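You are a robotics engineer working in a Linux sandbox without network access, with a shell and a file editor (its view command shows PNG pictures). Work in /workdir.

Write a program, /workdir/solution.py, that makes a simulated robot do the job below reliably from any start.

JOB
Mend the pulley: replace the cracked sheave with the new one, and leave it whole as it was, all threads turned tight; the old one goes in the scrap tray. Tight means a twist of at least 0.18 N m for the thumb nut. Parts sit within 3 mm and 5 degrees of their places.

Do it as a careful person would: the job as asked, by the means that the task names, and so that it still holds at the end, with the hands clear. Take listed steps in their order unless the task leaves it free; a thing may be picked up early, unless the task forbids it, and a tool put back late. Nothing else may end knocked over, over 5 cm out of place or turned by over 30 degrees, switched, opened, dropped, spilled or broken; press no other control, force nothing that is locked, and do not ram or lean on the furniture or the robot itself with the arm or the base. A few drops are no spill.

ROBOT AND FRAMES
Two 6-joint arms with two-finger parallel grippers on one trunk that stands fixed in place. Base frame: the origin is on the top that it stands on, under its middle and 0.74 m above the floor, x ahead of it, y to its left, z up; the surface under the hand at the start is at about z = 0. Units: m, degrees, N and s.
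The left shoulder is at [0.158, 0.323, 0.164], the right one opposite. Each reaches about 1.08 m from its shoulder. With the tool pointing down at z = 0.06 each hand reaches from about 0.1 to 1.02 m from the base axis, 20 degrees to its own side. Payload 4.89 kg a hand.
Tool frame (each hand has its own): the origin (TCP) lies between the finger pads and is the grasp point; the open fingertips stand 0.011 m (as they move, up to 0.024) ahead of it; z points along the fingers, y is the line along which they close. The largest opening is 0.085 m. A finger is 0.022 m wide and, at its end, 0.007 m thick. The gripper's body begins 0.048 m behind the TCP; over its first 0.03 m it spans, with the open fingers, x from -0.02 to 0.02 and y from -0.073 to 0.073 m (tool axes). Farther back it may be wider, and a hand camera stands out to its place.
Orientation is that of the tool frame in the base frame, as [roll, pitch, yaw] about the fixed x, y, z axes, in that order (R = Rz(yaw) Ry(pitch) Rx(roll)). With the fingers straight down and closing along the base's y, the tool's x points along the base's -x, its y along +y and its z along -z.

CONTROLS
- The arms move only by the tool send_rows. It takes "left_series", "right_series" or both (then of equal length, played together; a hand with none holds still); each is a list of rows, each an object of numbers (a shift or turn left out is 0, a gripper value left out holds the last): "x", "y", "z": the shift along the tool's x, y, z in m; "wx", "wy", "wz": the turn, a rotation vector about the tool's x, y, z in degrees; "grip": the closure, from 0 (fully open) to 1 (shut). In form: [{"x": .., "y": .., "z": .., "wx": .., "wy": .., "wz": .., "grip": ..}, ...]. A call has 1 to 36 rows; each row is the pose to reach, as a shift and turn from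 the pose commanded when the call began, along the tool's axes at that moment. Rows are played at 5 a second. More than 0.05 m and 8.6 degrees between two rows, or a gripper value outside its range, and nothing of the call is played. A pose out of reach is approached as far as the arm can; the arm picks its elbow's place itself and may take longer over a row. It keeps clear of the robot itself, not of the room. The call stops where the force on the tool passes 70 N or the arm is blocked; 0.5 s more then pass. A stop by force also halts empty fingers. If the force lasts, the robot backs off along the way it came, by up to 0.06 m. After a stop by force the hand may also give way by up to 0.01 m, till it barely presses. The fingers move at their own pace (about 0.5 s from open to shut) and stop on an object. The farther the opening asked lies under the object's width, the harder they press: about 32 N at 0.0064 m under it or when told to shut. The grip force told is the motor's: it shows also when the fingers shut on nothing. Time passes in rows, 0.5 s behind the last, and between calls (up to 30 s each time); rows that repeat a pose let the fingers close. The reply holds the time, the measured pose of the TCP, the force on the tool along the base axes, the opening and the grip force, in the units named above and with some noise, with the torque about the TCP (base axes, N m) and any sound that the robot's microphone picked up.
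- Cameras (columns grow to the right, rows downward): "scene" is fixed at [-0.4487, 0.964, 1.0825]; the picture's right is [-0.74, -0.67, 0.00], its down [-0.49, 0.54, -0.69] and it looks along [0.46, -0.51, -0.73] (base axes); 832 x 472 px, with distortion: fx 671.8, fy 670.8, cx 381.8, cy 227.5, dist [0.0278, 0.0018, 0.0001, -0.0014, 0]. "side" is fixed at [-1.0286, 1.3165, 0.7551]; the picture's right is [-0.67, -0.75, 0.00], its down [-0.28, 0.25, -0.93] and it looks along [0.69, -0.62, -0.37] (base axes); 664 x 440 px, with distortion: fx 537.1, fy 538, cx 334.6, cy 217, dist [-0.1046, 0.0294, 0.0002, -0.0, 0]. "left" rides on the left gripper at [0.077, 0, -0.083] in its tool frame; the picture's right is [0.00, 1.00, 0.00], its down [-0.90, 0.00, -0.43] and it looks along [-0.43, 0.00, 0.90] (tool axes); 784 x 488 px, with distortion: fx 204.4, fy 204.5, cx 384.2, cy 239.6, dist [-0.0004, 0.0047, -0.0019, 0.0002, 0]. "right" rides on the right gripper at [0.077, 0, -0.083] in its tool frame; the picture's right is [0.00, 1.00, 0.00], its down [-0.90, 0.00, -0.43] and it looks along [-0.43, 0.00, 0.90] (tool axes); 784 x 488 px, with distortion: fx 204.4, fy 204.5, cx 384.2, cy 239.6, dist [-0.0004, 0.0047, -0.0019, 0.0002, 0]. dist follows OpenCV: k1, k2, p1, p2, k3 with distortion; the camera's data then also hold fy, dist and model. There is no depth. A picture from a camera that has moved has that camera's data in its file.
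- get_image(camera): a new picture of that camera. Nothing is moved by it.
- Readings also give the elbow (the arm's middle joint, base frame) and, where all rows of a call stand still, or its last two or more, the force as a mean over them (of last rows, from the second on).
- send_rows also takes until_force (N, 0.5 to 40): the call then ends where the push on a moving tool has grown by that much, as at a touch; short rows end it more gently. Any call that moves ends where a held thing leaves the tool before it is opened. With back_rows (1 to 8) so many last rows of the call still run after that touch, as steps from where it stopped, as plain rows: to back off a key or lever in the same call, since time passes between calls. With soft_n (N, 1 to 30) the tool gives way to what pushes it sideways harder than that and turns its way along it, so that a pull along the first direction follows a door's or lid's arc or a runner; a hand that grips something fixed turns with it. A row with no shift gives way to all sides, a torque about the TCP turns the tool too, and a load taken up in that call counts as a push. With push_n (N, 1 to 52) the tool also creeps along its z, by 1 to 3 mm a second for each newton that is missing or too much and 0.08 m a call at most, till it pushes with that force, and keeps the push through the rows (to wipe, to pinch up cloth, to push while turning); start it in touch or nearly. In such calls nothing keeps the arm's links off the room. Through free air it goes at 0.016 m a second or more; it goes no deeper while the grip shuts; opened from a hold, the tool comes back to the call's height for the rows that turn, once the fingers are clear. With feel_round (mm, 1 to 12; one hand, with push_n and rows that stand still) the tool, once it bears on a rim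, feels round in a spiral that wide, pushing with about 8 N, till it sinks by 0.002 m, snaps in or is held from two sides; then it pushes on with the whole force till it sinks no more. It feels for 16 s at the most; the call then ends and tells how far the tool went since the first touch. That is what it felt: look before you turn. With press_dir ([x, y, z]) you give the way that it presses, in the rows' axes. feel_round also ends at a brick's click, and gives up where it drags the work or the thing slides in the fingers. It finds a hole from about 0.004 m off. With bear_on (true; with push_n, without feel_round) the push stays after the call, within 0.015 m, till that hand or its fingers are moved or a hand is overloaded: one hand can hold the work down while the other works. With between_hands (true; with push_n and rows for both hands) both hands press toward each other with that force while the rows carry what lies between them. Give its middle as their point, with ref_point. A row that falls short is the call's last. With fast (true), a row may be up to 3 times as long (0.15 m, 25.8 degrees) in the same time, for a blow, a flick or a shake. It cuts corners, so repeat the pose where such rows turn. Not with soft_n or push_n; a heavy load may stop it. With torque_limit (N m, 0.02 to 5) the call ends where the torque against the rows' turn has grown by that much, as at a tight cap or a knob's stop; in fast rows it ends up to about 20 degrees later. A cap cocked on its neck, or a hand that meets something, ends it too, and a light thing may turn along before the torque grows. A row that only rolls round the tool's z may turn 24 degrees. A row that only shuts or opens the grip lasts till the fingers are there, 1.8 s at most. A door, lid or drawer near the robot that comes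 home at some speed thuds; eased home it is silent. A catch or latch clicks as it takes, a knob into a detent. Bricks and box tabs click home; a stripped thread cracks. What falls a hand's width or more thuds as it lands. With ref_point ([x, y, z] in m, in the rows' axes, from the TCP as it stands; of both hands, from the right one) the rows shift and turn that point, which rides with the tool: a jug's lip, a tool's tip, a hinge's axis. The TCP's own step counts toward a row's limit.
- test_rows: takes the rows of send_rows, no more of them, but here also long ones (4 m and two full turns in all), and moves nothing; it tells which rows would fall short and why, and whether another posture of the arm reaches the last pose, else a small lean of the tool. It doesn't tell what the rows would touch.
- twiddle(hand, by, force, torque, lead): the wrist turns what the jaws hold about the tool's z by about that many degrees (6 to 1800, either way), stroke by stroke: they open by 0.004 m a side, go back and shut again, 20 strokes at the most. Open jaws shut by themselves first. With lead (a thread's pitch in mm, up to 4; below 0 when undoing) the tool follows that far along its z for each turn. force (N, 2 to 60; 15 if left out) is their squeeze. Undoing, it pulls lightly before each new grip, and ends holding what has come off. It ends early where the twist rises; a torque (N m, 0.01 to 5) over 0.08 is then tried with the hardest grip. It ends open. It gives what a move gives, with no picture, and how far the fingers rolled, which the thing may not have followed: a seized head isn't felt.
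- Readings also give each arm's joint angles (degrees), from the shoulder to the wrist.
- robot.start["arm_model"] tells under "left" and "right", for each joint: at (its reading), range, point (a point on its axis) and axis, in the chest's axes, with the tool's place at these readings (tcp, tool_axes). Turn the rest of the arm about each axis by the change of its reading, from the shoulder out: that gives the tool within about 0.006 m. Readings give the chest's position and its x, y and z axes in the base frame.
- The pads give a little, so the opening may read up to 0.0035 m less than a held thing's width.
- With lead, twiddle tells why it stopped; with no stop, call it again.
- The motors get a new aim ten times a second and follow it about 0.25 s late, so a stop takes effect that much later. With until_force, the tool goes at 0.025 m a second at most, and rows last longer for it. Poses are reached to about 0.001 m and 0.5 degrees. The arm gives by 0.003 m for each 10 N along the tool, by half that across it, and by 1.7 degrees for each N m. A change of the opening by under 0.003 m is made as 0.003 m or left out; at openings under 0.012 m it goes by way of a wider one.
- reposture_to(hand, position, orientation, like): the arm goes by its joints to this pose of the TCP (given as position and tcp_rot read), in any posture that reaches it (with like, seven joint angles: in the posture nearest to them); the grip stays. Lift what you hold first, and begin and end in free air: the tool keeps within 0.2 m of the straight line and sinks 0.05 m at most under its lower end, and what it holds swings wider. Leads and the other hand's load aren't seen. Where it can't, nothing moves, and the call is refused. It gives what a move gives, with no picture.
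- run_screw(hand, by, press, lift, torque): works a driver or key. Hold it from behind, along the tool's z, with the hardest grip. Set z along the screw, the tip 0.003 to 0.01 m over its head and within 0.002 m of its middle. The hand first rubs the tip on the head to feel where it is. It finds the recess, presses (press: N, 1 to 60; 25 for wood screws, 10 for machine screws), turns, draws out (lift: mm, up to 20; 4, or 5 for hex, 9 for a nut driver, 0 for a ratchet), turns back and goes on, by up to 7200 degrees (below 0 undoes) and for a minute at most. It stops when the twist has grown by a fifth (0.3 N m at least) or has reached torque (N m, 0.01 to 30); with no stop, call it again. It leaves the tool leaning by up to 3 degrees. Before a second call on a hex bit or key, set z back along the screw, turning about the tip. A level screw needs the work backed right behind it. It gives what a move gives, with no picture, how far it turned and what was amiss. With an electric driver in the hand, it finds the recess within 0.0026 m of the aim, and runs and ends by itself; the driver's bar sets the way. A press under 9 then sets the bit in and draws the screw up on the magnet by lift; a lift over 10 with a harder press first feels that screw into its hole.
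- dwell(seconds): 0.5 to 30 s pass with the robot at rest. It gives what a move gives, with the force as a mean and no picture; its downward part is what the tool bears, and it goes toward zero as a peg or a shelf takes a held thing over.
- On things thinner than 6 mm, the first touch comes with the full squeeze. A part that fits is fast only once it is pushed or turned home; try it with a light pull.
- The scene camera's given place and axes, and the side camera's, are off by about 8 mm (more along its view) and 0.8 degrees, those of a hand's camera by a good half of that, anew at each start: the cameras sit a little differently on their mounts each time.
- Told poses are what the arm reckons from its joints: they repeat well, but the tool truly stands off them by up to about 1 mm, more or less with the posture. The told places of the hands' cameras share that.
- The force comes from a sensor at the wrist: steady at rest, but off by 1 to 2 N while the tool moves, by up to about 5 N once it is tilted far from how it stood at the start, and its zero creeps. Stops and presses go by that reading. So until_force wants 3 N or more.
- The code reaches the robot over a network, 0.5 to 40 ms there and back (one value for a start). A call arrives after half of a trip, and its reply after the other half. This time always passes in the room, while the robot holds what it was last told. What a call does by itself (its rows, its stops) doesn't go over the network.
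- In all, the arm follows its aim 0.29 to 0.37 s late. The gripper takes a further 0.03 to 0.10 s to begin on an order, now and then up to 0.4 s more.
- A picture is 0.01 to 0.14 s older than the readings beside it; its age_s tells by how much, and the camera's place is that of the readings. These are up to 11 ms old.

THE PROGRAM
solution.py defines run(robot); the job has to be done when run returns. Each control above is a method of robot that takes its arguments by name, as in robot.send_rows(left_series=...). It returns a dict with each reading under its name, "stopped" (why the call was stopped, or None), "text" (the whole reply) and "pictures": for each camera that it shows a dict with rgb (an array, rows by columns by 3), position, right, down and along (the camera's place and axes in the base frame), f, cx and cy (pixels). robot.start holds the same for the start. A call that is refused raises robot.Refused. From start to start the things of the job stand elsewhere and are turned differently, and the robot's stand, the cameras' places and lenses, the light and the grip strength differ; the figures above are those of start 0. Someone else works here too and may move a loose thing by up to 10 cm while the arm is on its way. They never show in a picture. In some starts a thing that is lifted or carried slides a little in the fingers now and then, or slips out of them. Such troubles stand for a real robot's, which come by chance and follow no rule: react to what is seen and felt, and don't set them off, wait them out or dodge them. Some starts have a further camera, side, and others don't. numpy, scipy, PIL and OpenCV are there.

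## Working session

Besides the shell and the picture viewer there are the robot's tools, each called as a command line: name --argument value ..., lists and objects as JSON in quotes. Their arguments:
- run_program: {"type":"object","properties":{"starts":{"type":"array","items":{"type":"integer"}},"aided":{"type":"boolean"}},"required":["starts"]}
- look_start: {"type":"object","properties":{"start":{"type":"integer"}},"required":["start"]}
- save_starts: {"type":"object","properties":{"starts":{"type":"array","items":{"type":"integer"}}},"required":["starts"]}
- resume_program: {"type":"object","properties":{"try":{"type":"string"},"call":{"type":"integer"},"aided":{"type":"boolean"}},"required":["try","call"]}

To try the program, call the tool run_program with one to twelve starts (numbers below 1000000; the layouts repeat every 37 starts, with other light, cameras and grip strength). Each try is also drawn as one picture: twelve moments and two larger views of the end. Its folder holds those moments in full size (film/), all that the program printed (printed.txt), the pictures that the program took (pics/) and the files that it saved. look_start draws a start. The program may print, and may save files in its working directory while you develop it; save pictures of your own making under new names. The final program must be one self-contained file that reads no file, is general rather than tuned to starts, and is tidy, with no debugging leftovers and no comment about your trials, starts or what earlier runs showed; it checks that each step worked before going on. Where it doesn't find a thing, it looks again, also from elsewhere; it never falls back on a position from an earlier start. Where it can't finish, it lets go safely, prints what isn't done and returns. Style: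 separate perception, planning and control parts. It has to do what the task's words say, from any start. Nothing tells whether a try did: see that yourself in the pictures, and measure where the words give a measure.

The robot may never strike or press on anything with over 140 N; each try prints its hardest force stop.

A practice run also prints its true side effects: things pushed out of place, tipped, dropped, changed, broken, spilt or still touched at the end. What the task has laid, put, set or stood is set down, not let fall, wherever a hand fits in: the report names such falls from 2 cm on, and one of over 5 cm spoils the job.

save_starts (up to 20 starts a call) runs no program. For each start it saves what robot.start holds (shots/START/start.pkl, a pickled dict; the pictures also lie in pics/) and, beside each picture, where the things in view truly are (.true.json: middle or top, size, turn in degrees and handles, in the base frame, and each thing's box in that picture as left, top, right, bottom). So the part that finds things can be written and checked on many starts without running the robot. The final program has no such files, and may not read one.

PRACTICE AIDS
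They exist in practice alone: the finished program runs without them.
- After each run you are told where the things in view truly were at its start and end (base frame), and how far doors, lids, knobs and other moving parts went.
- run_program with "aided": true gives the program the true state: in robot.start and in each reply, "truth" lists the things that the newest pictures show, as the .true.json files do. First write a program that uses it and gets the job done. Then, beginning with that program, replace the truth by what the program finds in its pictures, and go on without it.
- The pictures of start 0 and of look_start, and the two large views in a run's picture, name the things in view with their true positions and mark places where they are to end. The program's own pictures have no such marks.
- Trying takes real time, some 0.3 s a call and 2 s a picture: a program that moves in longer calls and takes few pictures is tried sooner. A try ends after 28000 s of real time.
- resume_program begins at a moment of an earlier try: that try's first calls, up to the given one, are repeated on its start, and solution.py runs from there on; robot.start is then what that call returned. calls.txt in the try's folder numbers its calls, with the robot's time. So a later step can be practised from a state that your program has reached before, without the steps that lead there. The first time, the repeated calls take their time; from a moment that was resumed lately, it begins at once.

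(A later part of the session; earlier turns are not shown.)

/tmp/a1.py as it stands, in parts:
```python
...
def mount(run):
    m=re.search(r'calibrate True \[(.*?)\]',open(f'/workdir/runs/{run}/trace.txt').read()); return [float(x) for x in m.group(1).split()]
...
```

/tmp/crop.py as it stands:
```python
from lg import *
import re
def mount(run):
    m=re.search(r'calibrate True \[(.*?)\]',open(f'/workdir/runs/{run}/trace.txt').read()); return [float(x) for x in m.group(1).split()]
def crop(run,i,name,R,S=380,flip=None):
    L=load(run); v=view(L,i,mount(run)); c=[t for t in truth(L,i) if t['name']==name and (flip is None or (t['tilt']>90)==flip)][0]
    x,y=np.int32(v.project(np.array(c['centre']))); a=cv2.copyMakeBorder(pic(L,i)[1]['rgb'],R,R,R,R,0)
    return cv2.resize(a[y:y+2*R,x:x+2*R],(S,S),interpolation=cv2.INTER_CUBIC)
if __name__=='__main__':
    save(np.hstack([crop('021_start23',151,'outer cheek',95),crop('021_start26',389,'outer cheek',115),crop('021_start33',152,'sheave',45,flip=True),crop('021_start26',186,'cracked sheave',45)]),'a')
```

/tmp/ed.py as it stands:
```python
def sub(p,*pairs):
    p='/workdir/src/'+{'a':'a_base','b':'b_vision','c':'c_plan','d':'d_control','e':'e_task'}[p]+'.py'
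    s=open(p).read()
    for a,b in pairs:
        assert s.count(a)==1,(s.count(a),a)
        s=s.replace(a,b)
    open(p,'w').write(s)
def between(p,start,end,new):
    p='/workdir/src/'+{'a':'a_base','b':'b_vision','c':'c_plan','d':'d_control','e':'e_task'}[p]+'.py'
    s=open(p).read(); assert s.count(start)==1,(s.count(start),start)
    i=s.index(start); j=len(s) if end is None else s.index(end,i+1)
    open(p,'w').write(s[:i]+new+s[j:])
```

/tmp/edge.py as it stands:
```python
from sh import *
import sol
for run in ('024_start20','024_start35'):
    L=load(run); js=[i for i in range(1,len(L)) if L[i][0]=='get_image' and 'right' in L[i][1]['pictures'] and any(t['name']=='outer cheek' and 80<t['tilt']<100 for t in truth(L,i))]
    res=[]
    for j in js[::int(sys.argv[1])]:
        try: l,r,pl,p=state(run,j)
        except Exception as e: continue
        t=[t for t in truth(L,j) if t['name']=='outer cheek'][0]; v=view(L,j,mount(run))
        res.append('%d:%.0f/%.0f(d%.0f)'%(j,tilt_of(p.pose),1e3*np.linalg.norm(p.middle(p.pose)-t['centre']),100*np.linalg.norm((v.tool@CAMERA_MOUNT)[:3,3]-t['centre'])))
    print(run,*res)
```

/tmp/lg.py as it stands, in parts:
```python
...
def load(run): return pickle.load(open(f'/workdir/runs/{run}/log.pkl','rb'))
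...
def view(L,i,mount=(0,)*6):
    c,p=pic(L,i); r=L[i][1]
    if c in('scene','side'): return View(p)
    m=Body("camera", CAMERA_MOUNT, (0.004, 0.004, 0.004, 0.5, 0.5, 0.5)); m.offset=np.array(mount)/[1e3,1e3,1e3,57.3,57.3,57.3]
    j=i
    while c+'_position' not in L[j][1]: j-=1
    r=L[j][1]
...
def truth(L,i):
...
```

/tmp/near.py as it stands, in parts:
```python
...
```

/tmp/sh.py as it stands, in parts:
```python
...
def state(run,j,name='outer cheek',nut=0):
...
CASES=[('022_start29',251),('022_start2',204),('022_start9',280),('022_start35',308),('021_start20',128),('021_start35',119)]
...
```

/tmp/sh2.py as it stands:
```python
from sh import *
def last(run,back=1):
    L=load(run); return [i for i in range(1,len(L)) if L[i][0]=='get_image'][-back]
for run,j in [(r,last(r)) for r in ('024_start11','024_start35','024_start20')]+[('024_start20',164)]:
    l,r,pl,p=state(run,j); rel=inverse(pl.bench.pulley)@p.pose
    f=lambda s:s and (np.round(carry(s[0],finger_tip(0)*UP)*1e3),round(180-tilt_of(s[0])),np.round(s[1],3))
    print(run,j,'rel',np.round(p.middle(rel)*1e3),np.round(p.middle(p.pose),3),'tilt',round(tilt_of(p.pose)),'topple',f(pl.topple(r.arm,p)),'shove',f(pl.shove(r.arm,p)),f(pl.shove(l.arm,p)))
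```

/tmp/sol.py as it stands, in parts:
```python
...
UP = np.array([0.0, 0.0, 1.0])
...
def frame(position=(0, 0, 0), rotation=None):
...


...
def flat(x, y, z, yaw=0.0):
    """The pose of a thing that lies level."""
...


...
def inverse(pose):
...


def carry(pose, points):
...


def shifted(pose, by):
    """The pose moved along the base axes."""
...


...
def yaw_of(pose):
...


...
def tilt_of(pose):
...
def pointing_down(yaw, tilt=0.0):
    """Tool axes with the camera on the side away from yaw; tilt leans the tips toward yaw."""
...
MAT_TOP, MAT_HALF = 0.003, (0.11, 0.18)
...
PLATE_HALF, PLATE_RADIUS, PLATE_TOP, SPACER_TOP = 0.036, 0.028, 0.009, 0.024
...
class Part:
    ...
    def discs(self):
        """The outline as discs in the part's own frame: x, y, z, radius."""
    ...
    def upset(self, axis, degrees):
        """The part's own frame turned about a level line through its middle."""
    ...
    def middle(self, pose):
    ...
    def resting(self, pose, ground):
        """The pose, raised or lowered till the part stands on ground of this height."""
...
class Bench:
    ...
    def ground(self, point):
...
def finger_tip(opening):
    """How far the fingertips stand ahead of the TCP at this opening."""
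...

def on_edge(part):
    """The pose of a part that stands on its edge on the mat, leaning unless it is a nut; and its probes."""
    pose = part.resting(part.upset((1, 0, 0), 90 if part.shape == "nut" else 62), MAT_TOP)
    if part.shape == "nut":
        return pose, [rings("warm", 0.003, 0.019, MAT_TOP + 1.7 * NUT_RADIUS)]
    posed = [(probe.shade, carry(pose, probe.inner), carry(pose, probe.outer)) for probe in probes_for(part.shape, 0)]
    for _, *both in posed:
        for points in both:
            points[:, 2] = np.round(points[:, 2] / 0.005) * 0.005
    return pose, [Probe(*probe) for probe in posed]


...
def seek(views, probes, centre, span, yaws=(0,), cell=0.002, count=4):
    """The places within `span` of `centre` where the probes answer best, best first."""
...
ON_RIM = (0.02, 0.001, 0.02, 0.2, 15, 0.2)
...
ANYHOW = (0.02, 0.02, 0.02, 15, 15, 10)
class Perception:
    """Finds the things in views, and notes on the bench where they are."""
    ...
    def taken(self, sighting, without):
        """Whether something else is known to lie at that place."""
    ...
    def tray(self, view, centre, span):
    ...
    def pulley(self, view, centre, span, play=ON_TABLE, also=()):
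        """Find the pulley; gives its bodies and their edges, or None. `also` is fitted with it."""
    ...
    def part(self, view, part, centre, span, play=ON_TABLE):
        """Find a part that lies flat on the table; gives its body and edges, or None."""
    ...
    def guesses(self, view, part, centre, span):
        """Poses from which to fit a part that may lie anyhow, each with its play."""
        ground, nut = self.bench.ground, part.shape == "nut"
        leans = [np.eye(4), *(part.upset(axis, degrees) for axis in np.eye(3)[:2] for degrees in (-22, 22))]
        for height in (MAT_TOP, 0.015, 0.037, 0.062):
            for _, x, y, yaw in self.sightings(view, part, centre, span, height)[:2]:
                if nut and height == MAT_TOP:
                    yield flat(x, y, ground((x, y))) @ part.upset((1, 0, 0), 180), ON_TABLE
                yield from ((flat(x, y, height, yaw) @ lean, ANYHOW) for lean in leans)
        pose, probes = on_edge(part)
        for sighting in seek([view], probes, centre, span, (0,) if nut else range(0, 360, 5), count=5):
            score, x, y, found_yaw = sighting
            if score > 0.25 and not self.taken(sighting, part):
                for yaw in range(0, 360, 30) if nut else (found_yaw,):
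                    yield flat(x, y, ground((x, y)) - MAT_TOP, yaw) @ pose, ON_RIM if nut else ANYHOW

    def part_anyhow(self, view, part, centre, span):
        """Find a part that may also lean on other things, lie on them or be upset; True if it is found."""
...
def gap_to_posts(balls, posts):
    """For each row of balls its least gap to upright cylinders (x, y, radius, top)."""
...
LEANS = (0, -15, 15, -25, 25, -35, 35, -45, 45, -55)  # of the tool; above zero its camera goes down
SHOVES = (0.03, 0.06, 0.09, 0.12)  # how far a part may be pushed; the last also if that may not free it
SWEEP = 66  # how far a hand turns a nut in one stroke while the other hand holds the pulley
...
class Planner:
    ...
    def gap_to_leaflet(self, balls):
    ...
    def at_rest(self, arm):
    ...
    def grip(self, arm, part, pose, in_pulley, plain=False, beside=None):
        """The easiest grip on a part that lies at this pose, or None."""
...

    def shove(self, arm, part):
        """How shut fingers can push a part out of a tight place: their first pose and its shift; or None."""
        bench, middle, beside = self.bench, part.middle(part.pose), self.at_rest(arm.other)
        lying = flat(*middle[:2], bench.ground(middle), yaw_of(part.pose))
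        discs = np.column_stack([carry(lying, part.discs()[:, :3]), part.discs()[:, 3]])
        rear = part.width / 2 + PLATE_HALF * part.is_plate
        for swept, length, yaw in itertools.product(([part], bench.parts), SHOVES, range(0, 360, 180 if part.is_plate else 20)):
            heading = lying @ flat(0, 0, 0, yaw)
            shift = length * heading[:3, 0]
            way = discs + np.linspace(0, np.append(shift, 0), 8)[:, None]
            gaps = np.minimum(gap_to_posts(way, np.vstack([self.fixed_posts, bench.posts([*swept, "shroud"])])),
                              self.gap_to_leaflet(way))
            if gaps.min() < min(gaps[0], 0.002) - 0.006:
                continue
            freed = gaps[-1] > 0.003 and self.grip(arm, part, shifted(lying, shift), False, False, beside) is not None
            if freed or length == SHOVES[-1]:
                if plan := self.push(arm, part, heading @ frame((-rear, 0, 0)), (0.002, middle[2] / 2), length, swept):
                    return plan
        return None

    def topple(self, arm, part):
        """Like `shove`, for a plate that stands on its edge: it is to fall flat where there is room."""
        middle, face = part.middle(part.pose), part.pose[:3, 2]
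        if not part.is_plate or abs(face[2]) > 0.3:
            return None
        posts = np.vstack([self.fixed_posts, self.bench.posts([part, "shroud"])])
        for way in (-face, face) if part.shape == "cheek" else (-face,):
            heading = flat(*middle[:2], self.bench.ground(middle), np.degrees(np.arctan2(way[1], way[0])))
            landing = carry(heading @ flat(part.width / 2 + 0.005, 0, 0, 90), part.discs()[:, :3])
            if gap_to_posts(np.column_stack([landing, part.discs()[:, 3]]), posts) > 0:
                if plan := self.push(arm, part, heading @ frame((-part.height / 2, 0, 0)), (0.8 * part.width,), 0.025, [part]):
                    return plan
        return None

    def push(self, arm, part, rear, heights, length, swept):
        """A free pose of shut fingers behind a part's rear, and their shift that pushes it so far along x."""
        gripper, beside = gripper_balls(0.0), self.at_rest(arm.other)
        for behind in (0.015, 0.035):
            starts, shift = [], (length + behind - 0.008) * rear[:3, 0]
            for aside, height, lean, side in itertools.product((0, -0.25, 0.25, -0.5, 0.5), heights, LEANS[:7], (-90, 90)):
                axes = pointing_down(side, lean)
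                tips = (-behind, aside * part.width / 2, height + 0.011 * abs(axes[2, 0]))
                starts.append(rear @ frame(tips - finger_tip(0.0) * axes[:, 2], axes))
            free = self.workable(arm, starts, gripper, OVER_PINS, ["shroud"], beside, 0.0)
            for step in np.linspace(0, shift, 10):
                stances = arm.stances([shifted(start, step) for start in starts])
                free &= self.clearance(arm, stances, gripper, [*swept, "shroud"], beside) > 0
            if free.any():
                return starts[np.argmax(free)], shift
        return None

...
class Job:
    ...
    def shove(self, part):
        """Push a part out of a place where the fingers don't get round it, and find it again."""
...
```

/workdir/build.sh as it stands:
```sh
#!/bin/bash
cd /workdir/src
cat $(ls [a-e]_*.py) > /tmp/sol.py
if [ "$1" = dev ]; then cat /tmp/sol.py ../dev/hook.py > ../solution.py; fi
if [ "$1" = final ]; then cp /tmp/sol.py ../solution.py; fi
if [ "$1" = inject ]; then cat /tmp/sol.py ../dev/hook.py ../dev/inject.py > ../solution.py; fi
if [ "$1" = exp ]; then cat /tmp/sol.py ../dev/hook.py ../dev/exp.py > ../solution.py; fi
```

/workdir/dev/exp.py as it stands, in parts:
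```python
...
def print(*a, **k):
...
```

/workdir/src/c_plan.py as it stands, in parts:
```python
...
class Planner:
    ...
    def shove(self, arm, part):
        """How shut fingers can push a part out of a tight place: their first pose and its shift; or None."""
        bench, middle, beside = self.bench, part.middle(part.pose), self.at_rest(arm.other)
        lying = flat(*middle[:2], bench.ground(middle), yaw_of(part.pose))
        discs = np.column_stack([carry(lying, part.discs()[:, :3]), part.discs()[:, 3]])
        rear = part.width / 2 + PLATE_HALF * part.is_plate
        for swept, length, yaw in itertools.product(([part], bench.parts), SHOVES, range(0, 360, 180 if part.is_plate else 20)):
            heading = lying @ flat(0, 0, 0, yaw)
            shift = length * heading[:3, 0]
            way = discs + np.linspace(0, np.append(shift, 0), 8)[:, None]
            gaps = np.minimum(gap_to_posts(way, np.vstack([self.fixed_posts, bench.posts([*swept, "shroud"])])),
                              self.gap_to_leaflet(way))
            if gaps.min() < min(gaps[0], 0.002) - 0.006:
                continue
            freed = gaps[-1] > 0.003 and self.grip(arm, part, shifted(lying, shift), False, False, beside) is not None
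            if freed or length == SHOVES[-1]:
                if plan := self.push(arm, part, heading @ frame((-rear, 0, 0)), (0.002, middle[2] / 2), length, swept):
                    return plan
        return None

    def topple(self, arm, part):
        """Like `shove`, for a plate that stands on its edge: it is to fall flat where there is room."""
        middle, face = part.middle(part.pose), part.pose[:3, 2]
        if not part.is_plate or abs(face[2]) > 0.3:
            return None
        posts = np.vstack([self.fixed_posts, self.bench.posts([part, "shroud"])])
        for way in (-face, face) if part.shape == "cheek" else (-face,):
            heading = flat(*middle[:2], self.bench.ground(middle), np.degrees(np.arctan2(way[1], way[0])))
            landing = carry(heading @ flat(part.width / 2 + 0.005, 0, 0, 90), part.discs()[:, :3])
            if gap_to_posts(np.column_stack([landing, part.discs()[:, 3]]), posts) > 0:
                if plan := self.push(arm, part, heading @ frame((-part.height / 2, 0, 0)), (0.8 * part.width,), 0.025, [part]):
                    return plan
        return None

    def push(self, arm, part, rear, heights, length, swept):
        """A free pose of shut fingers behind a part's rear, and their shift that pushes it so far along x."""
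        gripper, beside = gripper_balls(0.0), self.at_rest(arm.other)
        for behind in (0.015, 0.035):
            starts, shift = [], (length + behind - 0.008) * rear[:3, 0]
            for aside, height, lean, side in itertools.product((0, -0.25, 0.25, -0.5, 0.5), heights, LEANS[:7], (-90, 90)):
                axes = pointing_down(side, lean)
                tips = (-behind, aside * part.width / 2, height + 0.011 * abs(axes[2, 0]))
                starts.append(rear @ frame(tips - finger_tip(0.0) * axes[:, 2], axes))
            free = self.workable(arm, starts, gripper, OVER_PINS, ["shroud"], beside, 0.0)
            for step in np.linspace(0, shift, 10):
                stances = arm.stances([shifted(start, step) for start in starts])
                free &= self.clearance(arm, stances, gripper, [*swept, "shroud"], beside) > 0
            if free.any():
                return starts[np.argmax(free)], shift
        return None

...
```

```bash
cd /tmp && cp sol.py sol_before.py && cat > e14.py <<'E'
from ed import *
sub('b',('''def on_edge(part):
    """The pose of a part that stands on its edge on the mat, leaning unless it is a nut; and its probes."""
    pose = part.resting(part.upset((1, 0, 0), 90 if part.shape == "nut" else 62), MAT_TOP)
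''','''def on_edge(part, tilt):
    """The pose of a part that stands so steeply on its edge on the mat, and its probes."""
    pose = part.resting(part.upset((1, 0, 0), tilt), MAT_TOP)
'''),('''        pose, probes = on_edge(part)
        for sighting in seek([view], probes, centre, span, (0,) if nut else range(0, 360, 5), count=5):
            score, x, y, found_yaw = sighting
            if score > 0.25 and not self.taken(sighting, part):
                for yaw in range(0, 360, 30) if nut else (found_yaw,):
                    yield flat(x, y, ground((x, y)) - MAT_TOP, yaw) @ pose, ON_RIM if nut else ANYHOW
''','''        for tilt, play in ((90, ON_RIM), (62, ANYHOW))[:1 if nut else 2]:
            pose, probes = on_edge(part, tilt)
            for sighting in seek([view], probes, centre, span, (0,) if nut else range(0, 360, 5), count=5):
                score, x, y, found_yaw = sighting
                if score > 0.25 and not self.taken(sighting, part):
                    for yaw in range(0, 360, 30) if nut else (found_yaw,):
                        yield flat(x, y, ground((x, y)) - MAT_TOP, yaw) @ pose, play
'''))
E
python e14.py; cd /workdir; ./build.sh exp; cd /tmp; python edge.py 3; sed -n '/^def seek/,/^ON_TABLE/p' /workdir/src/b_vision.py;  sed -n '/^def probes_for/,/^def on_edge/p' /workdir/src/b_vision.py; grep -n "def taken" -A10 /workdir/src/b_vision.py
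```

```text
024_start20 141:90/1(d22) 154:0/27(d21) 172:0/27(d22) 184:0/27(d21) 190:0/27(d25) 203:90/1(d18) 224:90/2(d18) 243:90/2(d18) 256:90/2(d18) 270:90/2(d18) 289:90/2(d18) 309:90/1(d17) 329:90/1(d17) 348:90/1(d17) 373:90/1(d16) 388:90/2(d18) 408:90/1(d17) 424:90/2(d18) 438:90/2(d18) 457:90/2(d18) 472:90/1(d20)
024_start35 269:0/28(d21)
def seek(views, probes, centre, span, yaws=(0,), cell=0.002, count=4):
    """The places within `span` of `centre` where the probes answer best, best first."""
    reach = int(max(np.hypot(*p.outer[:, :2].T).max() for p in probes) / cell) + 8
    size = 2 * int(span / cell) + 1
    line = (np.arange(size + 2 * reach) - reach - size // 2) * cell
    plane = np.stack(np.meshgrid(centre[0] + line, centre[1] + line, [0.0], indexing="ij"), -1)[:, :, 0]
    scores = np.zeros((len(yaws), size, size), np.float32)
    for view in views:
        images, levels = shades(view), {}

        def window(shade, point):
            key = (shade, round(point[2], 3))
            if key not in levels:
                pixels = view.project(plane + key[1] * UP)
                levels[key] = np.where(view.shows(pixels), view.sample(pixels, images[shade]), np.nan)
            i, j = np.round(point[:2] / cell).astype(int) + reach
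            return levels[key][i:i + size, j:j + size]

        for k, yaw in enumerate(yaws):
            spin = turn("z", yaw).T
            for probe in probes:
                for inner, outer in zip(probe.inner @ spin, probe.outer @ spin):
                    step = window(probe.shade, inner) - window(probe.shade, outer)
                    step = np.where(step == step, np.clip(step, -1, 1), 0)
                    scores[k] += step / (len(views) * len(probes) * len(probe.inner))
    # A saturated answer is a plateau; smoothing puts the peak in its middle.
    scores = np.array([cv2.GaussianBlur(score, (0, 0), 0.8) for score in scores])
    best, which, found = scores.max(0), scores.argmax(0), []
    for _ in range(count):
        i, j = np.unravel_index(best.argmax(), best.shape)
        found.append(Sighting(float(best[i, j]), *plane[i + reach, j + reach, :2], yaws[which[i, j]]))
        cv2.circle(best, (int(j), int(i)), int(0.02 / cell), -1, -1)
    return found


# ---- Reading the things' poses from pictures -----------------------------------------

FIXED = (1e-6,) * 6
ON_PINS = (0.0006, 0.0006, 0.0002, 0.05, 0.05, 0.6)
ON_THREAD = (0.0002, 0.0002, 0.0005, 0.05, 0.05, 0.05)
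ON_TABLE = (0.02, 0.02, 0.001, 0.2, 0.2, 10)
def probes_for(shape, z):
    """The probes for a part whose underside is at height z."""
    top = z + SHAPES[shape][0].top
    if shape in PLATES:
        probe = rings("warm", PLATE_RADIUS - 0.004, PLATE_RADIUS + 0.004, top, PLATE_HALF)
        off_sheave = np.abs(probe.inner[:, 0]) > 0.015
        return [Probe("warm", probe.inner[off_sheave], probe.outer[off_sheave])]
    if shape == "nut":
        return [rings("warm", 0.009, 0.018, top), rings("warm", 0.009, 0.022, top), rings("light", 0.008, 0, top)]
    if shape == "sheave":
        return [rings("warm", 0.008, 0.015, top), rings("warm", 0.008, 0.021, top),
                rings("light", 0.021, 0.031, top), rings("light", 0.016, 0.002, top)]
    return [rings("light", 0.008, 0.015, top), rings("warm", 0.008, 0.02, top), rings("warm", 0.021, 0.032, top)]


def on_edge(part, tilt):
441:    def taken(self, sighting, without):
442-        """Whether something else is known to lie at that place."""
443-        others = [part.pose for part in self.bench.at("loose", "tray") if part is not without]
444-        if without != "pulley" and self.bench.pulley is not None:
445-            others += [self.bench.pulley @ part.seat for part in self.bench.at("pulley")] + [self.bench.pulley]
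446-        return any(apart(pose, flat(sighting.x, sighting.y, 0)) < 0.015 for pose in others)
447-
448-    def room(self, views):
449-        """Find the mat, the leaflet and the walls ahead and to the right."""
450-        mat = seek(views, MAT_PROBES, (0.25, 0.1), 0.24, np.arange(-12, 13, 2), 0.004, 1)[0]
451-        if mat.score < 0.3:
```

```bash
cd /tmp && cat > reg.py <<'E'
from sh import *
import glob,os,collections
def cases(run):
    n=0
    for line in open(f'/workdir/runs/{run}/trace.txt'):
        m=re.match(r'(\d+) ',line)
        if m: n=int(m.group(1)); cam=line.split()[2] if ' PIC ' in line else None
        m=re.match(r'\s+ANYHOW (outer cheek|new sheave) True .*?\[([-. \d]+)\]',line)
        if m and cam=='right': yield n,m.group(1),[float(x) for x in m.group(2).split()]
for run in sys.argv[1:]:
    L=load(run); res=[]
    for j,name,at in list(cases(run))[:14]:
        try: l,r,pl,p=state(run,j)
        except Exception as e: continue
        b=pl.bench; T=truth(L,j)
        if name=='new sheave':
            p=b.spare; t=min([t for t in T if t['name']=='sheave'],key=lambda t:np.linalg.norm(np.array(t['centre'])-at))
            p.place='lost'; p.fallen=True; p.askew=False; p.pose=flat(*t['centre'][:2],0); Perception(b).part_anyhow(view(L,j,mount(run)),p,p.pose[:2,3],.1)
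        else: t=[t for t in T if t['name']==name][0]
        tt=min(t['tilt'],180-t['tilt']); e=1e3*np.linalg.norm(p.middle(p.pose)-t['centre']); ft=min(tilt_of(p.pose),180-tilt_of(p.pose))
        res.append('%s%s%.0f/%d:%.0f'%('!' if e>5 or abs(ft-tt)>9 else '',name[0],ft,tt,e))
    print(run,*res,flush=True)
E
R=$(cd /workdir/runs; ls -d 022_start* 024_start{29,2,9,35,11}); (python reg.py $(echo $R | tr ' ' '\n' | sed -n 1~2p) > r0.txt 2>&1 & python reg.py $(echo $R | tr ' ' '\n' | sed -n 2~2p) > r1.txt 2>&1; wait); cat r0.txt r1.txt; sed -i "s/\[('024_start20',164)\]/[('024_start20',j) for j in (164,270,424)]/" sh2.py; python sh2.py
```

```text
022_start0
022_start2 o0/3:3 o0/3:0 o0/0:1 o70/70:1
022_start35 o19/18:1 o19/18:1 o0/0:1 o23/22:1 o21/22:0 o0/0:1 o43/43:1
024_start11 o58/59:0 o6/6:1 o5/6:1 o12/12:1 o12/12:1 o0/0:1 o40/40:1
024_start29 o43/43:0 o0/4:5 o0/4:5 o17/18:1 o0/0:1 o0/0:1 o0/0:1 o59/59:1 o7/6:1 o8/6:2 o0/0:1 o10/10:1 o10/10:1 n56/57:1
024_start9 o57/58:0 o10/10:1 o12/10:1 o12/11:1 o13/11:1 o10/9:1 o9/9:3 o0/0:1 o9/10:3 o11/10:0 o56/57:1 n0/0:1 n0/0:1 n0/0:1
022_start17
022_start29 o2/0:1 o4/0:2 o0/0:1 o65/65:1
022_start9 o6/5:2 o0/4:1 o0/4:2 o0/0:1 o38/38:1
024_start2 o66/66:0 o10/8:2 o8/8:2 o61/62:1 o10/9:2 o10/9:2 o11/11:1 o11/11:0 o38/38:1 o9/8:1 o8/8:1 o0/0:3 o0/0:1 n0/5:3
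024_start35 o59/59:1 o7/8:3 o0/8:1 o64/64:1 o67/67:3 !o0/67:62 !o0/68:63 o67/67:1 o71/71:2 o70/70:1 o72/72:1 o75/75:2 o75/75:1 !o90/90:7
024_start11 198 rel [  6. -50.  22.] [0.386 0.1   0.025] tilt 40 topple None shove None None
024_start35 279 rel [-143.  -30.   27.] [ 0.27  -0.028  0.03 ] tilt 90 topple None shove None None
024_start20 476 rel [-130.   76.   24.] [0.157 0.032 0.027] tilt 90 topple (array([185.,   4.,  45.]), 0, array([-0.037,  0.037,  0.   ])) shove (array([203.,  98.,   8.]), 35, array([-0.026, -0.026,  0.   ])) (array([227., 102.,   2.]), 0, array([-0.041, -0.04 ,  0.   ]))
024_start20 164 rel [22. 59. 28.] [0.271 0.135 0.031] tilt 90 topple None shove (array([346., 200.,  18.]), 0, array([-0.11 , -0.097,  0.   ])) (array([346., 200.,  18.]), 0, array([-0.11 , -0.097,  0.   ]))
024_start20 270 rel [-131.   77.   24.] [0.156 0.033 0.027] tilt 90 topple (array([184.,   5.,  45.]), 0, array([-0.037,  0.037,  0.   ])) shove (array([202.,  98.,   8.]), 35, array([-0.026, -0.026,  0.   ])) (array([226., 102.,   2.]), 0, array([-0.041, -0.04 ,  0.   ]))
024_start20 424 rel [-131.   77.   24.] [0.156 0.033 0.027] tilt 90 topple (array([184.,   5.,  45.]), 0, array([-0.037,  0.037,  0.   ])) shove (array([202.,  98.,   8.]), 35, array([-0.026, -0.026,  0.   ])) (array([226., 102.,   2.]), 0, array([-0.041, -0.04 ,  0.   ]))
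```

```bash
cd /tmp && grep -n "ANYHOW outer cheek True\|r shove<shove\|lower<come_down<shove" /workdir/runs/024_start35/trace.txt | sed -n 6,32p | sed -E 's/ q7 [-0-9.]+//; s/STOP stopped in row ([0-9]+).*/STOP\1/' | cut -c1-170
```

```text
219:    ANYHOW outer cheek True True [0.339 0.11  0.03 ] tilt 64 | true [([0.34, 0.11, 0.03], 64)]
222:179 r lower<come_down<shove<shove 24 t360 [0.3883, 0.1759, 0.0451] F [0.1, -1.2, 0.4] Tz -0.07 op 0.0  
223:180 r shove<shove<reach_for<take 30 t367 [0.3463, 0.0567, 0.0443] F [0.3, -0.7, 0.2] Tz -0.02 op 0.0  
240:    ANYHOW outer cheek True True [0.331 0.093 0.034] tilt 68 | true [([0.332, 0.095, 0.031], 67)]
243:191 r lower<come_down<shove<shove 24 t392 [0.3849, 0.1565, 0.047] F [0.1, -1.9, 0.8] Tz -0.15 op 0.0  
244:192 r shove<shove<reach_for<take 30 t399 [0.3398, 0.038, 0.0465] F [0.2, -1.5, 0.3] Tz -0.13 op 0.0  
251:    ANYHOW outer cheek True True [0.332 0.094 0.031] tilt 67 | true [([0.332, 0.095, 0.031], 67)]
254:199 r lower<come_down<shove<shove 24 t414 [0.3819, 0.1592, 0.0449] F [0.0, -1.6, 0.7] Tz -0.07 op 0.0  
255:200 r shove<shove<reach_for<take 30 t420 [0.3392, 0.0404, 0.0452] F [0.0, -1.4, -0.1] Tz -0.07 op 0.0  
262:    ANYHOW outer cheek True True [0.326 0.087 0.041] tilt 68 | true [([0.332, 0.094, 0.031], 68)]
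265:207 r lower<come_down<shove<shove 24 t435 [0.3833, 0.1483, 0.0497] F [0.1, -2.1, 0.9] Tz -0.13 op 0.0  
266:208 r shove<shove<reach_for<take 30 t442 [0.3318, 0.0322, 0.049] F [0.0, -1.2, 0.5] Tz -0.11 op 0.0  
288:    ANYHOW outer cheek True True [0.332 0.093 0.03 ] tilt 67 | true [([0.332, 0.094, 0.031], 67)]
291:221 r lower<come_down<shove<shove 24 t473 [0.3866, 0.1558, 0.0451] F [-0.1, -2.2, 0.7] Tz -0.11 op 0.0  
292:222 r shove<shove<reach_for<take 30 t480 [0.3344, 0.039, 0.045] F [0.1, -0.9, 0.5] Tz -0.06 op 0.0  
299:    ANYHOW outer cheek True True [0.328 0.091 0.033] tilt 71 | true [([0.328, 0.09, 0.031], 71)]
304:230 r lower<come_down<shove<shove 24 t495 [0.3884, 0.1505, 0.046] F [0.3, -1.3, 1.4] Tz -0.09 op 0.0  
305:231 r shove<shove<reach_for<take 30 t502 [0.332, 0.0357, 0.0461] F [-0.2, -1.4, 1.0] Tz -0.13 op 0.0  
322:    ANYHOW outer cheek True True [0.329 0.089 0.03 ] tilt 70 | true [([0.328, 0.089, 0.031], 70)]
325:242 r lower<come_down<shove<shove 24 t526 [0.3853, 0.1498, 0.0445] F [0.3, -1.7, 0.3] Tz -0.08 op 0.0  
326:243 r shove<shove<reach_for<take 30 t533 [0.33, 0.0357, 0.0445] F [0.2, -1.1, 0.3] Tz -0.06 op 0.0  
343:    ANYHOW outer cheek True True [0.328 0.09  0.029] tilt 71 | true [([0.327, 0.089, 0.031], 72)]
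346:254 r lower<come_down<shove<shove 24 t557 [0.3852, 0.1497, 0.0445] F [0.3, -1.7, 0.9] Tz -0.05 op 0.0  
347:255 r shove<shove<reach_for<take 30 t564 [0.3286, 0.0361, 0.0447] F [0.0, -1.7, 0.3] Tz -0.08 op 0.0  
354:    ANYHOW outer cheek True False [0.321 0.086 0.007] tilt 0 | true [([0.326, 0.087, 0.031], 75)]
359:    ANYHOW outer cheek True True [0.325 0.087 0.03 ] tilt 75 | true [([0.326, 0.087, 0.031], 75)]
362:264 r lower<come_down<shove<shove 24 t582 [0.3829, 0.1463, 0.0443] F [0.3, -1.7, 1.1] Tz -0.08 op 0.0  
```

```bash
cd /tmp && cat > e15.py <<'E'
from ed import *
sub('c',('''        rear = part.width / 2 + PLATE_HALF * part.is_plate
        for swept''','''        rear = frame((-part.width / 2 - PLATE_HALF * part.is_plate, 0, 0))
        heights = np.linspace(middle[2] - lying[2, 3] - 0.003, 0.002, 3)
        for swept'''),
('''            if freed or length == SHOVES[-1]:
                if plan := self.push(arm, part, heading @ frame((-rear, 0, 0)), (0.002, middle[2] / 2), length, swept):
                    return plan
''','''            if (freed or length == SHOVES[-1]) and (plan := self.push(arm, part, heading @ rear, heights, length, swept)):
                return plan
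'''),
('''        for behind in (0.015, 0.035):
            starts, shift = [], (length + behind - 0.008) * rear[:3, 0]
            for aside, height, lean, side in itertools.product((0, -0.25, 0.25, -0.5, 0.5), heights, LEANS[:7], (-90, 90)):
                axes = pointing_down(side, lean)
                tips = (-behind, aside * part.width / 2, height + 0.011 * abs(axes[2, 0]))
''','''        for aside, behind in itertools.product((0, -0.004, 0.004, -0.008, 0.008, -0.013, 0.013), (0.015, 0.035)):
            starts, shift = [], (length + behind - 0.008) * rear[:3, 0]
            for height, lean, yaw in itertools.product(heights, LEANS[:7], range(0, 360, 90)):
                axes = pointing_down(yaw, lean)
                tips = (-behind, aside, height + 0.011 * abs(axes[2, 0]))
'''),
('part.discs()[:, 3]]), posts) > 0:','part.discs()[:, 3]]), posts) > -0.015:'))
E
python e15.py; cd /workdir; ./build.sh exp; cd /tmp; cat > sh2.py <<'E'
from sh import *
def last(run,back=1):
    L=load(run); return [i for i in range(1,len(L)) if L[i][0]=='get_image'][-back]
C=[(r,last(r)) for r in ('024_start11','024_start35')]+[('024_start20',j) for j in (164,270)]+[('024_start35',j) for j in (176,196,260)]+CASES[:5]
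for run,j in C[int(sys.argv[1])::2]:
    while load(run)[j][0]!='get_image': j+=1
    l,r,pl,p=state(run,j); rel=inverse(pl.bench.pulley)@p.pose; t=time.time()
    def f(s):
        if not s: return s
        d=s[1]/np.linalg.norm(s[1]); tip=carry(s[0],finger_tip(0)*UP)
        return 'aside %.0f h %.0f lean %.0f %s len %.3f'%(1e3*np.cross(d,tip-p.middle(p.pose))[2],1e3*tip[2],180-tilt_of(s[0]),'narrow' if abs(s[0][:3,1]@d)<.5 else 'wide',np.linalg.norm(s[1]))
    print(run,j,'rel',np.round(p.middle(rel)*1e3),'tilt',round(tilt_of(p.pose)),'topple',f(pl.topple(r.arm,p)),'shove',f(pl.shove(r.arm,p)),'%.0fs'%(time.time()-t),flush=True)
E
python sh2.py 0 & python sh2.py 1; wait
```

```text
024_start11 198 rel [  6. -50.  22.] tilt 40 topple None shove None 0s
024_start35 279 rel [-143.  -30.   27.] tilt 90 topple None shove None 0s
024_start20 270 rel [-131.   77.   24.] tilt 90 topple aside -0 h 45 lean 0 wide len 0.052 shove aside -0 h 24 lean 0 narrow len 0.037 0s
024_start20 164 rel [22. 59. 28.] tilt 90 topple None shove aside 0 h 28 lean 0 narrow len 0.127 0s
024_start35 176 rel [ 10. -40.  27.] tilt 64 topple None shove aside 0 h 27 lean 0 narrow len 0.127 0s
024_start35 261 rel [-16. -36.  27.] tilt 75 topple None shove aside 0 h 33 lean 35 wide len 0.147 0s
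022_start2 204 rel [10. 37. 27.] tilt 70 topple None shove aside 0 h 32 lean 25 wide len 0.147 0s
024_start35 196 rel [ 48. -22.   4.] tilt 0 topple None shove None 5s
022_start35 308 rel [-16. -46.  30.] tilt 43 topple None shove aside 0 h 30 lean 0 narrow len 0.127 0s
022_start29 251 rel [14. 38. 27.] tilt 65 topple None shove aside 0 h 32 lean 25 wide len 0.147 0s
022_start9 280 rel [ 18. -61.  20.] tilt 38 topple None shove aside 0 h 20 lean 0 narrow len 0.127 0s
021_start20 128 rel [40. 39. 27.] tilt 68 topple None shove aside -0 h 27 lean 0 narrow len 0.127 0s
```

```bash
cd /tmp && cat > sh3.py <<'E'
from sh import *
for run,j in (('024_start35',279),('024_start11',198)):
    l,r,pl,p=state(run,j); b=pl.bench; middle=p.middle(p.pose); face=p.pose[:3,2]
    print(run,np.round(middle,3),round(yaw_of(p.pose)),'tray',b.tray[:2,3],'pulley',b.pulley[:2,3],yaw_of(b.pulley))
    posts=np.vstack([pl.fixed_posts,b.posts([p,'shroud'])])
    for way in (-face,face):
        heading=flat(*middle[:2],b.ground(middle),np.degrees(np.arctan2(way[1],way[0])))
        landing=carry(heading@flat(p.width/2+.005,0,0,90),p.discs()[:,:3]); print(' land',gap_to_posts(np.column_stack([landing,p.discs()[:,3]]),posts))
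    lying=flat(*middle[:2],b.ground(middle),yaw_of(p.pose)); discs=np.column_stack([carry(lying,p.discs()[:,:3]),p.discs()[:,3]])
    for yaw in (0,180):
        h=lying@flat(0,0,0,yaw); way=discs+np.linspace(0,np.append(.12*h[:3,0],0),8)[:,None]
        print(' ',yaw,np.round(1e3*gap_to_posts(way,np.vstack([pl.fixed_posts,b.posts([*b.parts,'shroud'])]))),np.round(1e3*pl.gap_to_leaflet(way)), pl.push(r.arm,p,h@frame((-.064,0,0)),(0.02,0.002),.12,b.parts) is not None)
E
python sh3.py
```

```text
024_start35 [ 0.27  -0.028  0.03 ] 73 tray [ 0.311 -0.138] pulley [0.298  0.1151] 66.99999999999999
 land -0.03185580801122249
 land -0.02305287013957649
  0 [-21. -24. -23. -27. -36. -38. -39. -41.] [125. 121. 116. 112. 108. 103.  99.  95.] True
  180 [-21. -30. -30. -30. -29. -29. -28. -20.] [125. 129. 133. 138. 142. 146. 151. 155.] False
024_start11 [0.386 0.1   0.025] -108 tray [ 0.314 -0.129] pulley [0.337  0.1107] 70.0
 land -0.040002329149362
 land 0.001532672069274512
  0 [ -7.  -6.  -6.  -5.  -5.  -5.  -0. -17.] [14. 20. 27. 33. 39. 45. 51. 57.] True
  180 [-7. -7. -7. -7. -7. -4. -1. -1.] [ 14.   8.   2.  -4. -10. -16. -22. -28.] True
```

```bash
cd /tmp && cat > e16.py <<'E'
from ed import *
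between('c','    def shove(self, arm, part):','    def push(','''    def shove(self, arm, part):
        """How shut fingers can push a part out of a tight place: their first pose and its shift; or None.

        A short push that frees it is best, else a long one, if need be with other parts swept along.
        """
        bench, middle, beside = self.bench, part.middle(part.pose), self.at_rest(arm.other)
        lying = flat(*middle[:2], bench.ground(middle), yaw_of(part.pose))
        discs = np.column_stack([carry(lying, part.discs()[:, :3]), part.discs()[:, 3]])
        rear = frame((-part.width / 2 - PLATE_HALF * part.is_plate, 0, 0))
        heights = np.linspace(middle[2] - lying[2, 3] - 0.003, 0.002, 3)
        kinds = [*itertools.product([True], [[part]], SHOVES), *itertools.product([False], ([part], bench.parts), SHOVES[:0:-1])]
        for (freeing, swept, length), yaw in itertools.product(kinds, range(0, 360, 180 if part.is_plate else 20)):
            heading = lying @ flat(0, 0, 0, yaw)
            shift, posts = length * heading[:3, 0], np.vstack([self.fixed_posts, bench.posts([*swept, "shroud"])])
            way = discs + np.linspace(0, np.append(shift, 0), 8)[:, None]
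            gaps = np.minimum(gap_to_posts(way, posts), self.gap_to_leaflet(way))
            if gaps.min() < min(gaps[0], 0.002) - 0.006:
                continue
            if freeing and (gaps[-1] < 0.003 or self.grip(arm, part, shifted(lying, shift), False, False, beside) is None):
                continue
            if plan := self.push(arm, part, heading @ rear, heights, length, swept):
                return plan
        return None

    def topple(self, arm, part):
        """Like `shove`, for a plate that stands on its edge: it is to fall flat where there is most room."""
        middle, face = part.middle(part.pose), part.pose[:3, 2]
        if not part.is_plate or abs(face[2]) > 0.3:
            return None
        posts = np.vstack([self.fixed_posts, self.bench.posts([part, "shroud"])])

        def room(heading):
            landing = carry(heading @ flat(part.width / 2 + 0.005, 0, 0, 90), part.discs()[:, :3])
            return gap_to_posts(np.column_stack([landing, part.discs()[:, 3]]), posts)

        backward = flat(*middle[:2], self.bench.ground(middle), np.degrees(np.arctan2(-face[1], -face[0])))
        heading = max([backward, backward @ flat(0, 0, 0, 180)] if part.shape == "cheek" else [backward], key=room)
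        if room(heading) < -0.025:
            return None
        return self.push(arm, part, heading @ frame((-part.height / 2, 0, 0)), [0.8 * part.width], 0.025, [part])

''')
sub('c',('; the last also if that may not free it',''))
E
python e16.py; cd /workdir; ./build.sh exp; cd /tmp; python sh2.py 0 & python sh2.py 1; wait; awk 'length>135' /tmp/sol.py | wc -l
```

```text
024_start11 198 rel [  6. -50.  22.] tilt 40 topple None shove aside -0 h 22 lean 0 narrow len 0.097 0s
024_start35 279 rel [-143.  -30.   27.] tilt 90 topple aside 0 h 48 lean 0 wide len 0.052 shove None 0s
024_start20 270 rel [-131.   77.   24.] tilt 90 topple aside -0 h 45 lean 0 wide len 0.052 shove aside -0 h 24 lean 0 narrow len 0.037 0s
024_start20 164 rel [22. 59. 28.] tilt 90 topple None shove aside 0 h 28 lean 0 narrow len 0.127 0s
024_start35 176 rel [ 10. -40.  27.] tilt 64 topple None shove aside 0 h 27 lean 0 narrow len 0.127 0s
024_start35 261 rel [-16. -36.  27.] tilt 75 topple None shove aside 0 h 33 lean 35 wide len 0.147 0s
022_start2 204 rel [10. 37. 27.] tilt 70 topple None shove aside 0 h 32 lean 25 wide len 0.147 0s
022_start35 308 rel [-16. -46.  30.] tilt 43 topple None shove aside 0 h 30 lean 0 narrow len 0.127 0s
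024_start35 196 rel [ 48. -22.   4.] tilt 0 topple None shove aside 8 h 11 lean 35 wide len 0.067 8s
022_start29 251 rel [14. 38. 27.] tilt 65 topple None shove aside 0 h 32 lean 25 wide len 0.147 0s
022_start9 280 rel [ 18. -61.  20.] tilt 38 topple None shove aside 0 h 20 lean 0 narrow len 0.127 0s
021_start20 128 rel [40. 39. 27.] tilt 68 topple None shove aside 0 h 27 lean 0 narrow len 0.127 0s
0
```

run_program --starts '[35,20,11,23,26,33]' --aided true

```text
start 35: the program ran to its end; ended at 621 s after 293 calls; force stops 0; side effects: none; picture: runs/025_start35/film.png
truly, at the start (base frame, m): pulley shell middle [0.307, 0.133, 0.037], turned -112.0 degrees; sheave middle [0.156, 0.302, 0.007], turned 71.0 degrees; middle plate middle [0.299, 0.114, 0.039], turned -112.0 degrees; sheave middle [0.299, 0.114, 0.043], turned -112.0 degrees; outer cheek middle [0.299, 0.114, 0.055], turned -112.0 degrees; thumb nut middle [0.316, 0.156, 0.066], turned -112.0 degrees; thumb nut middle [0.282, 0.071, 0.066], turned -112.0 degrees; cracked sheave middle [0.299, 0.114, 0.019], turned -112.0 degrees; scrap top [0.317, -0.14, 0.004], turned -90.0 degrees; leaflet middle [0.578, 0.043, 0.133], turned -88.0 degrees; scrap tray middle [0.317, -0.14, 0.015], turned -90.0 degrees
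truly, at the end (base frame, m): pulley shell middle [0.307, 0.133, 0.037], turned -112.0 degrees; sheave middle [0.362, 0.026, 0.01], turned -171.0 degrees; middle plate middle [0.299, 0.114, 0.039], turned -112.0 degrees; sheave middle [0.299, 0.114, 0.043], turned -110.0 degrees; outer cheek middle [0.16, 0.097, 0.005], turned 90.0 degrees; thumb nut middle [0.229, 0.145, 0.01], turned -91.0 degrees; thumb nut middle [0.373, 0.096, 0.01], turned -94.0 degrees; scrap top [0.317, -0.14, 0.004], turned -90.0 degrees; scrap tray middle [0.317, -0.14, 0.015], turned -90.0 degrees; leaflet middle [0.578, 0.043, 0.133], turned -88.0 degrees
128 outer che shove(42/42) take(6/7) ok tilt 7
160 outer che take(9/170) ok tilt 170
183 outer che shove(22/23) take(0/0) ok tilt 0
216 outer che take(19/162) ok tilt 162
239 new sheav take(52/90) ok tilt 90
270 new sheav take(55/57) ok tilt 57

start 20: the program ran to its end; ended at 651 s after 289 calls; force stops 0; side effects: none; picture: runs/025_start20/film.png
truly, at the start (base frame, m): pulley shell middle [0.314, 0.094, 0.037], turned -132.0 degrees; sheave middle [0.376, 0.48, 0.007], turned 66.0 degrees; middle plate middle [0.3, 0.079, 0.039], turned -132.0 degrees; sheave middle [0.3, 0.079, 0.043], turned -132.0 degrees; outer cheek middle [0.3, 0.079, 0.055], turned -132.0 degrees; thumb nut middle [0.331, 0.113, 0.066], turned -132.0 degrees; thumb nut middle [0.269, 0.045, 0.066], turned -132.0 degrees; cracked sheave middle [0.3, 0.079, 0.019], turned -132.0 degrees; scrap top [0.317, -0.14, 0.004], turned -90.0 degrees; leaflet middle [0.609, 0.274, 0.133], turned -91.0 degrees; scrap tray middle [0.317, -0.14, 0.015], turned -90.0 degrees
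truly, at the end (base frame, m): pulley shell middle [0.316, 0.094, 0.037], turned -118.0 degrees; sheave middle [0.265, 0.093, 0.029], turned 64.0 degrees; middle plate middle [0.307, 0.076, 0.039], turned -119.0 degrees; sheave middle [0.306, 0.076, 0.043], turned -76.0 degrees; outer cheek middle [0.299, 0.241, 0.008], turned -107.0 degrees; thumb nut middle [0.401, 0.085, 0.01], turned -130.0 degrees; thumb nut middle [0.237, 0.136, 0.01], turned -122.0 degrees; scrap top [0.317, -0.14, 0.004], turned -90.0 degrees; scrap tray middle [0.317, -0.14, 0.015], turned -90.0 degrees
141 outer che shove(58/58) take(10/10) ok tilt 10
172 outer che shove(53/58) take(10/10) ok tilt 10
204 outer che take(10/169) ok tilt 169
227 outer che shove(47/132) take(10/171) ok tilt 171
258 new sheav ok tilt 180
269 new sheav shove(0/0) FAIL the new sheave is out of reach tilt 0

start 11: the program ran to its end; ended at 598 s after 294 calls; force stops 0; side effects: none; picture: runs/025_start11/film.png
truly, at the start (base frame, m): pulley shell middle [0.345, 0.132, 0.037], turned -107.0 degrees; sheave middle [0.314, 0.42, 0.007], turned -74.0 degrees; middle plate middle [0.339, 0.112, 0.039], turned -107.0 degrees; sheave middle [0.339, 0.112, 0.043], turned -107.0 degrees; outer cheek middle [0.339, 0.112, 0.055], turned -107.0 degrees; thumb nut middle [0.352, 0.156, 0.066], turned -107.0 degrees; thumb nut middle [0.326, 0.068, 0.066], turned -107.0 degrees; cracked sheave middle [0.339, 0.112, 0.019], turned -107.0 degrees; scrap top [0.317, -0.14, 0.004], turned -90.0 degrees; leaflet middle [0.552, 0.255, 0.133], turned -84.0 degrees; scrap tray middle [0.317, -0.14, 0.015], turned -90.0 degrees
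truly, at the end (base frame, m): pulley shell middle [0.345, 0.132, 0.037], turned -106.0 degrees; sheave middle [0.254, 0.133, 0.01], turned 138.0 degrees; middle plate middle [0.339, 0.112, 0.039], turned -107.0 degrees; sheave middle [0.339, 0.112, 0.043], turned -107.0 degrees; outer cheek middle [0.289, 0.251, 0.008], turned -117.0 degrees; thumb nut middle [0.252, 0.06, 0.01], turned -87.0 degrees; thumb nut middle [0.396, 0.036, 0.01], turned -90.0 degrees; scrap top [0.317, -0.14, 0.004], turned -90.0 degrees; scrap tray middle [0.317, -0.14, 0.015], turned -90.0 degrees
138 outer che shove(0/176) take(0/176) ok tilt 176
172 outer che shove(26/26) take(0/0) ok tilt 0
206 outer che shove(3/180) take(0/180) ok tilt 180
238 outer che take(8/9) ok tilt 9
262 new sheav ok tilt 174
275 new sheav take(53/125) ok tilt 0

start 23: the program ran to its end; ended at 597 s after 284 calls; force stops 0; side effects: none; picture: runs/025_start23/film.png
truly, at the start (base frame, m): pulley shell middle [0.27, 0.185, 0.037], turned -54.0 degrees; sheave middle [0.314, 0.408, 0.007], turned -138.0 degrees; middle plate middle [0.282, 0.168, 0.039], turned -54.0 degrees; sheave middle [0.282, 0.168, 0.043], turned -54.0 degrees; outer cheek middle [0.282, 0.168, 0.055], turned -54.0 degrees; thumb nut middle [0.255, 0.205, 0.066], turned -54.0 degrees; thumb nut middle [0.309, 0.131, 0.066], turned -54.0 degrees; cracked sheave middle [0.282, 0.168, 0.019], turned -54.0 degrees; scrap top [0.267, -0.14, 0.004], turned -90.0 degrees; leaflet middle [0.542, 0.157, 0.133], turned -93.0 degrees; scrap tray middle [0.267, -0.14, 0.015], turned -90.0 degrees
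truly, at the end (base frame, m): pulley shell middle [0.264, 0.192, 0.037], turned -57.0 degrees; sheave middle [0.197, 0.133, 0.01], turned -82.0 degrees; middle plate middle [0.275, 0.175, 0.039], turned -57.0 degrees; sheave middle [0.275, 0.174, 0.043], turned -61.0 degrees; outer cheek middle [0.31, 0.011, 0.008], turned -37.0 degrees; thumb nut middle [0.307, 0.251, 0.01], turned -36.0 degrees; thumb nut middle [0.346, 0.203, 0.01], turned -32.0 degrees; cracked sheave middle [0.275, 0.175, 0.019], turned -62.0 degrees; scrap top [0.267, -0.14, 0.004], turned -90.0 degrees; scrap tray middle [0.267, -0.14, 0.015], turned -90.0 degrees
139 outer che shove(57/59) take(11/8) ok tilt 8
171 outer che take(11/168) ok tilt 168
194 outer che shove(62/118) take(10/171) ok tilt 171
Mishap: the fingers didn't shut on the outer cheek.
225 outer che shove(4/173) take(10/170) ok tilt 170
269 new sheav ok tilt 180
280 new sheav ok tilt 0

start 26: the program ran to its end; ended at 622 s after 308 calls; force stops 0; side effects: none; picture: runs/025_start26/film.png
truly, at the start (base frame, m): pulley shell middle [0.285, 0.187, 0.037], turned -128.0 degrees; sheave middle [0.307, 0.365, 0.007], turned -159.0 degrees; middle plate middle [0.272, 0.17, 0.039], turned -128.0 degrees; sheave middle [0.272, 0.17, 0.043], turned -128.0 degrees; outer cheek middle [0.272, 0.17, 0.055], turned -128.0 degrees; thumb nut middle [0.3, 0.207, 0.066], turned -128.0 degrees; thumb nut middle [0.243, 0.134, 0.066], turned -128.0 degrees; cracked sheave middle [0.272, 0.17, 0.019], turned -128.0 degrees; scrap top [0.267, -0.19, 0.004], turned -90.0 degrees; leaflet middle [0.525, 0.008, 0.133], turned -95.0 degrees; scrap tray middle [0.267, -0.19, 0.015], turned -90.0 degrees
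truly, at the end (base frame, m): pulley shell middle [0.288, 0.188, 0.037], turned -126.0 degrees; sheave middle [0.203, 0.228, 0.01], turned -14.0 degrees; middle plate middle [0.276, 0.171, 0.039], turned -126.0 degrees; sheave middle [0.276, 0.17, 0.043], turned -126.0 degrees; outer cheek middle [0.254, 0.011, 0.008], turned 180.0 degrees; thumb nut middle [0.301, 0.084, 0.01], turned -139.0 degrees; thumb nut middle [0.337, 0.132, 0.01], turned -146.0 degrees; cracked sheave middle [0.276, 0.171, 0.019], turned -126.0 degrees; scrap top [0.267, -0.19, 0.004], turned -90.0 degrees; scrap tray middle [0.267, -0.19, 0.015], turned -90.0 degrees; leaflet middle [0.525, 0.008, 0.133], turned -95.0 degrees
140 outer che shove(21/159) take(0/180) ok tilt 180
Mishap: the fingers didn't shut on the outer cheek.
172 outer che shove(61/119) take(12/168) ok tilt 168
215 outer che take(14/14) ok tilt 14
238 outer che shove(60/60) take(10/9) ok tilt 9
272 new sheav take(57/59) ok tilt 0
293 new sheav take(43/48) ok tilt 48

start 33: the program ran to its end; ended at 685 s after 332 calls; force stops 0; side effects: none; picture: runs/025_start33/film.png
truly, at the start (base frame, m): pulley shell middle [0.324, 0.184, 0.037], turned -86.0 degrees; sheave middle [0.306, 0.429, 0.007], turned -17.0 degrees; middle plate middle [0.326, 0.163, 0.039], turned -86.0 degrees; sheave middle [0.326, 0.163, 0.043], turned -86.0 degrees; outer cheek middle [0.326, 0.163, 0.055], turned -86.0 degrees; thumb nut middle [0.323, 0.209, 0.066], turned -86.0 degrees; thumb nut middle [0.329, 0.117, 0.066], turned -86.0 degrees; cracked sheave middle [0.326, 0.163, 0.019], turned -86.0 degrees; scrap top [0.317, -0.14, 0.004], turned -90.0 degrees; leaflet middle [0.56, 0.155, 0.133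], turned -96.0 degrees; scrap tray middle [0.317, -0.14, 0.015], turned -90.0 degrees
truly, at the end (base frame, m): pulley shell middle [0.324, 0.186, 0.037], turned -85.0 degrees; sheave middle [0.252, 0.084, 0.01], turned 17.0 degrees; middle plate middle [0.326, 0.166, 0.039], turned -85.0 degrees; sheave middle [0.326, 0.165, 0.043], turned -88.0 degrees; outer cheek middle [0.156, 0.167, 0.005], turned -90.0 degrees; thumb nut middle [0.403, 0.173, 0.01], turned -51.0 degrees; thumb nut middle [0.252, 0.168, 0.01], turned -60.0 degrees; scrap top [0.317, -0.14, 0.004], turned -90.0 degrees; scrap tray middle [0.317, -0.14, 0.015], turned -90.0 degrees
139 outer che shove(2/179) take(0/180) ok tilt 180
171 outer che shove(62/118) take(7/174) ok tilt 174
202 outer che shove(23/24) take(0/4) ok tilt 4
Mishap: the fingers didn't shut on the outer cheek.
236 outer che shove(62/63) take(0/0) ok tilt 0
Mishap: the new sheave isn't where it was seen.
278 new sheav ok tilt 0
Mishap: the new sheave isn't where it was seen.
Mishap: the new sheave isn't where it was seen.
Mishap: the new sheave isn't where it was seen.
300 new sheav take(23/155) ok tilt 155
```

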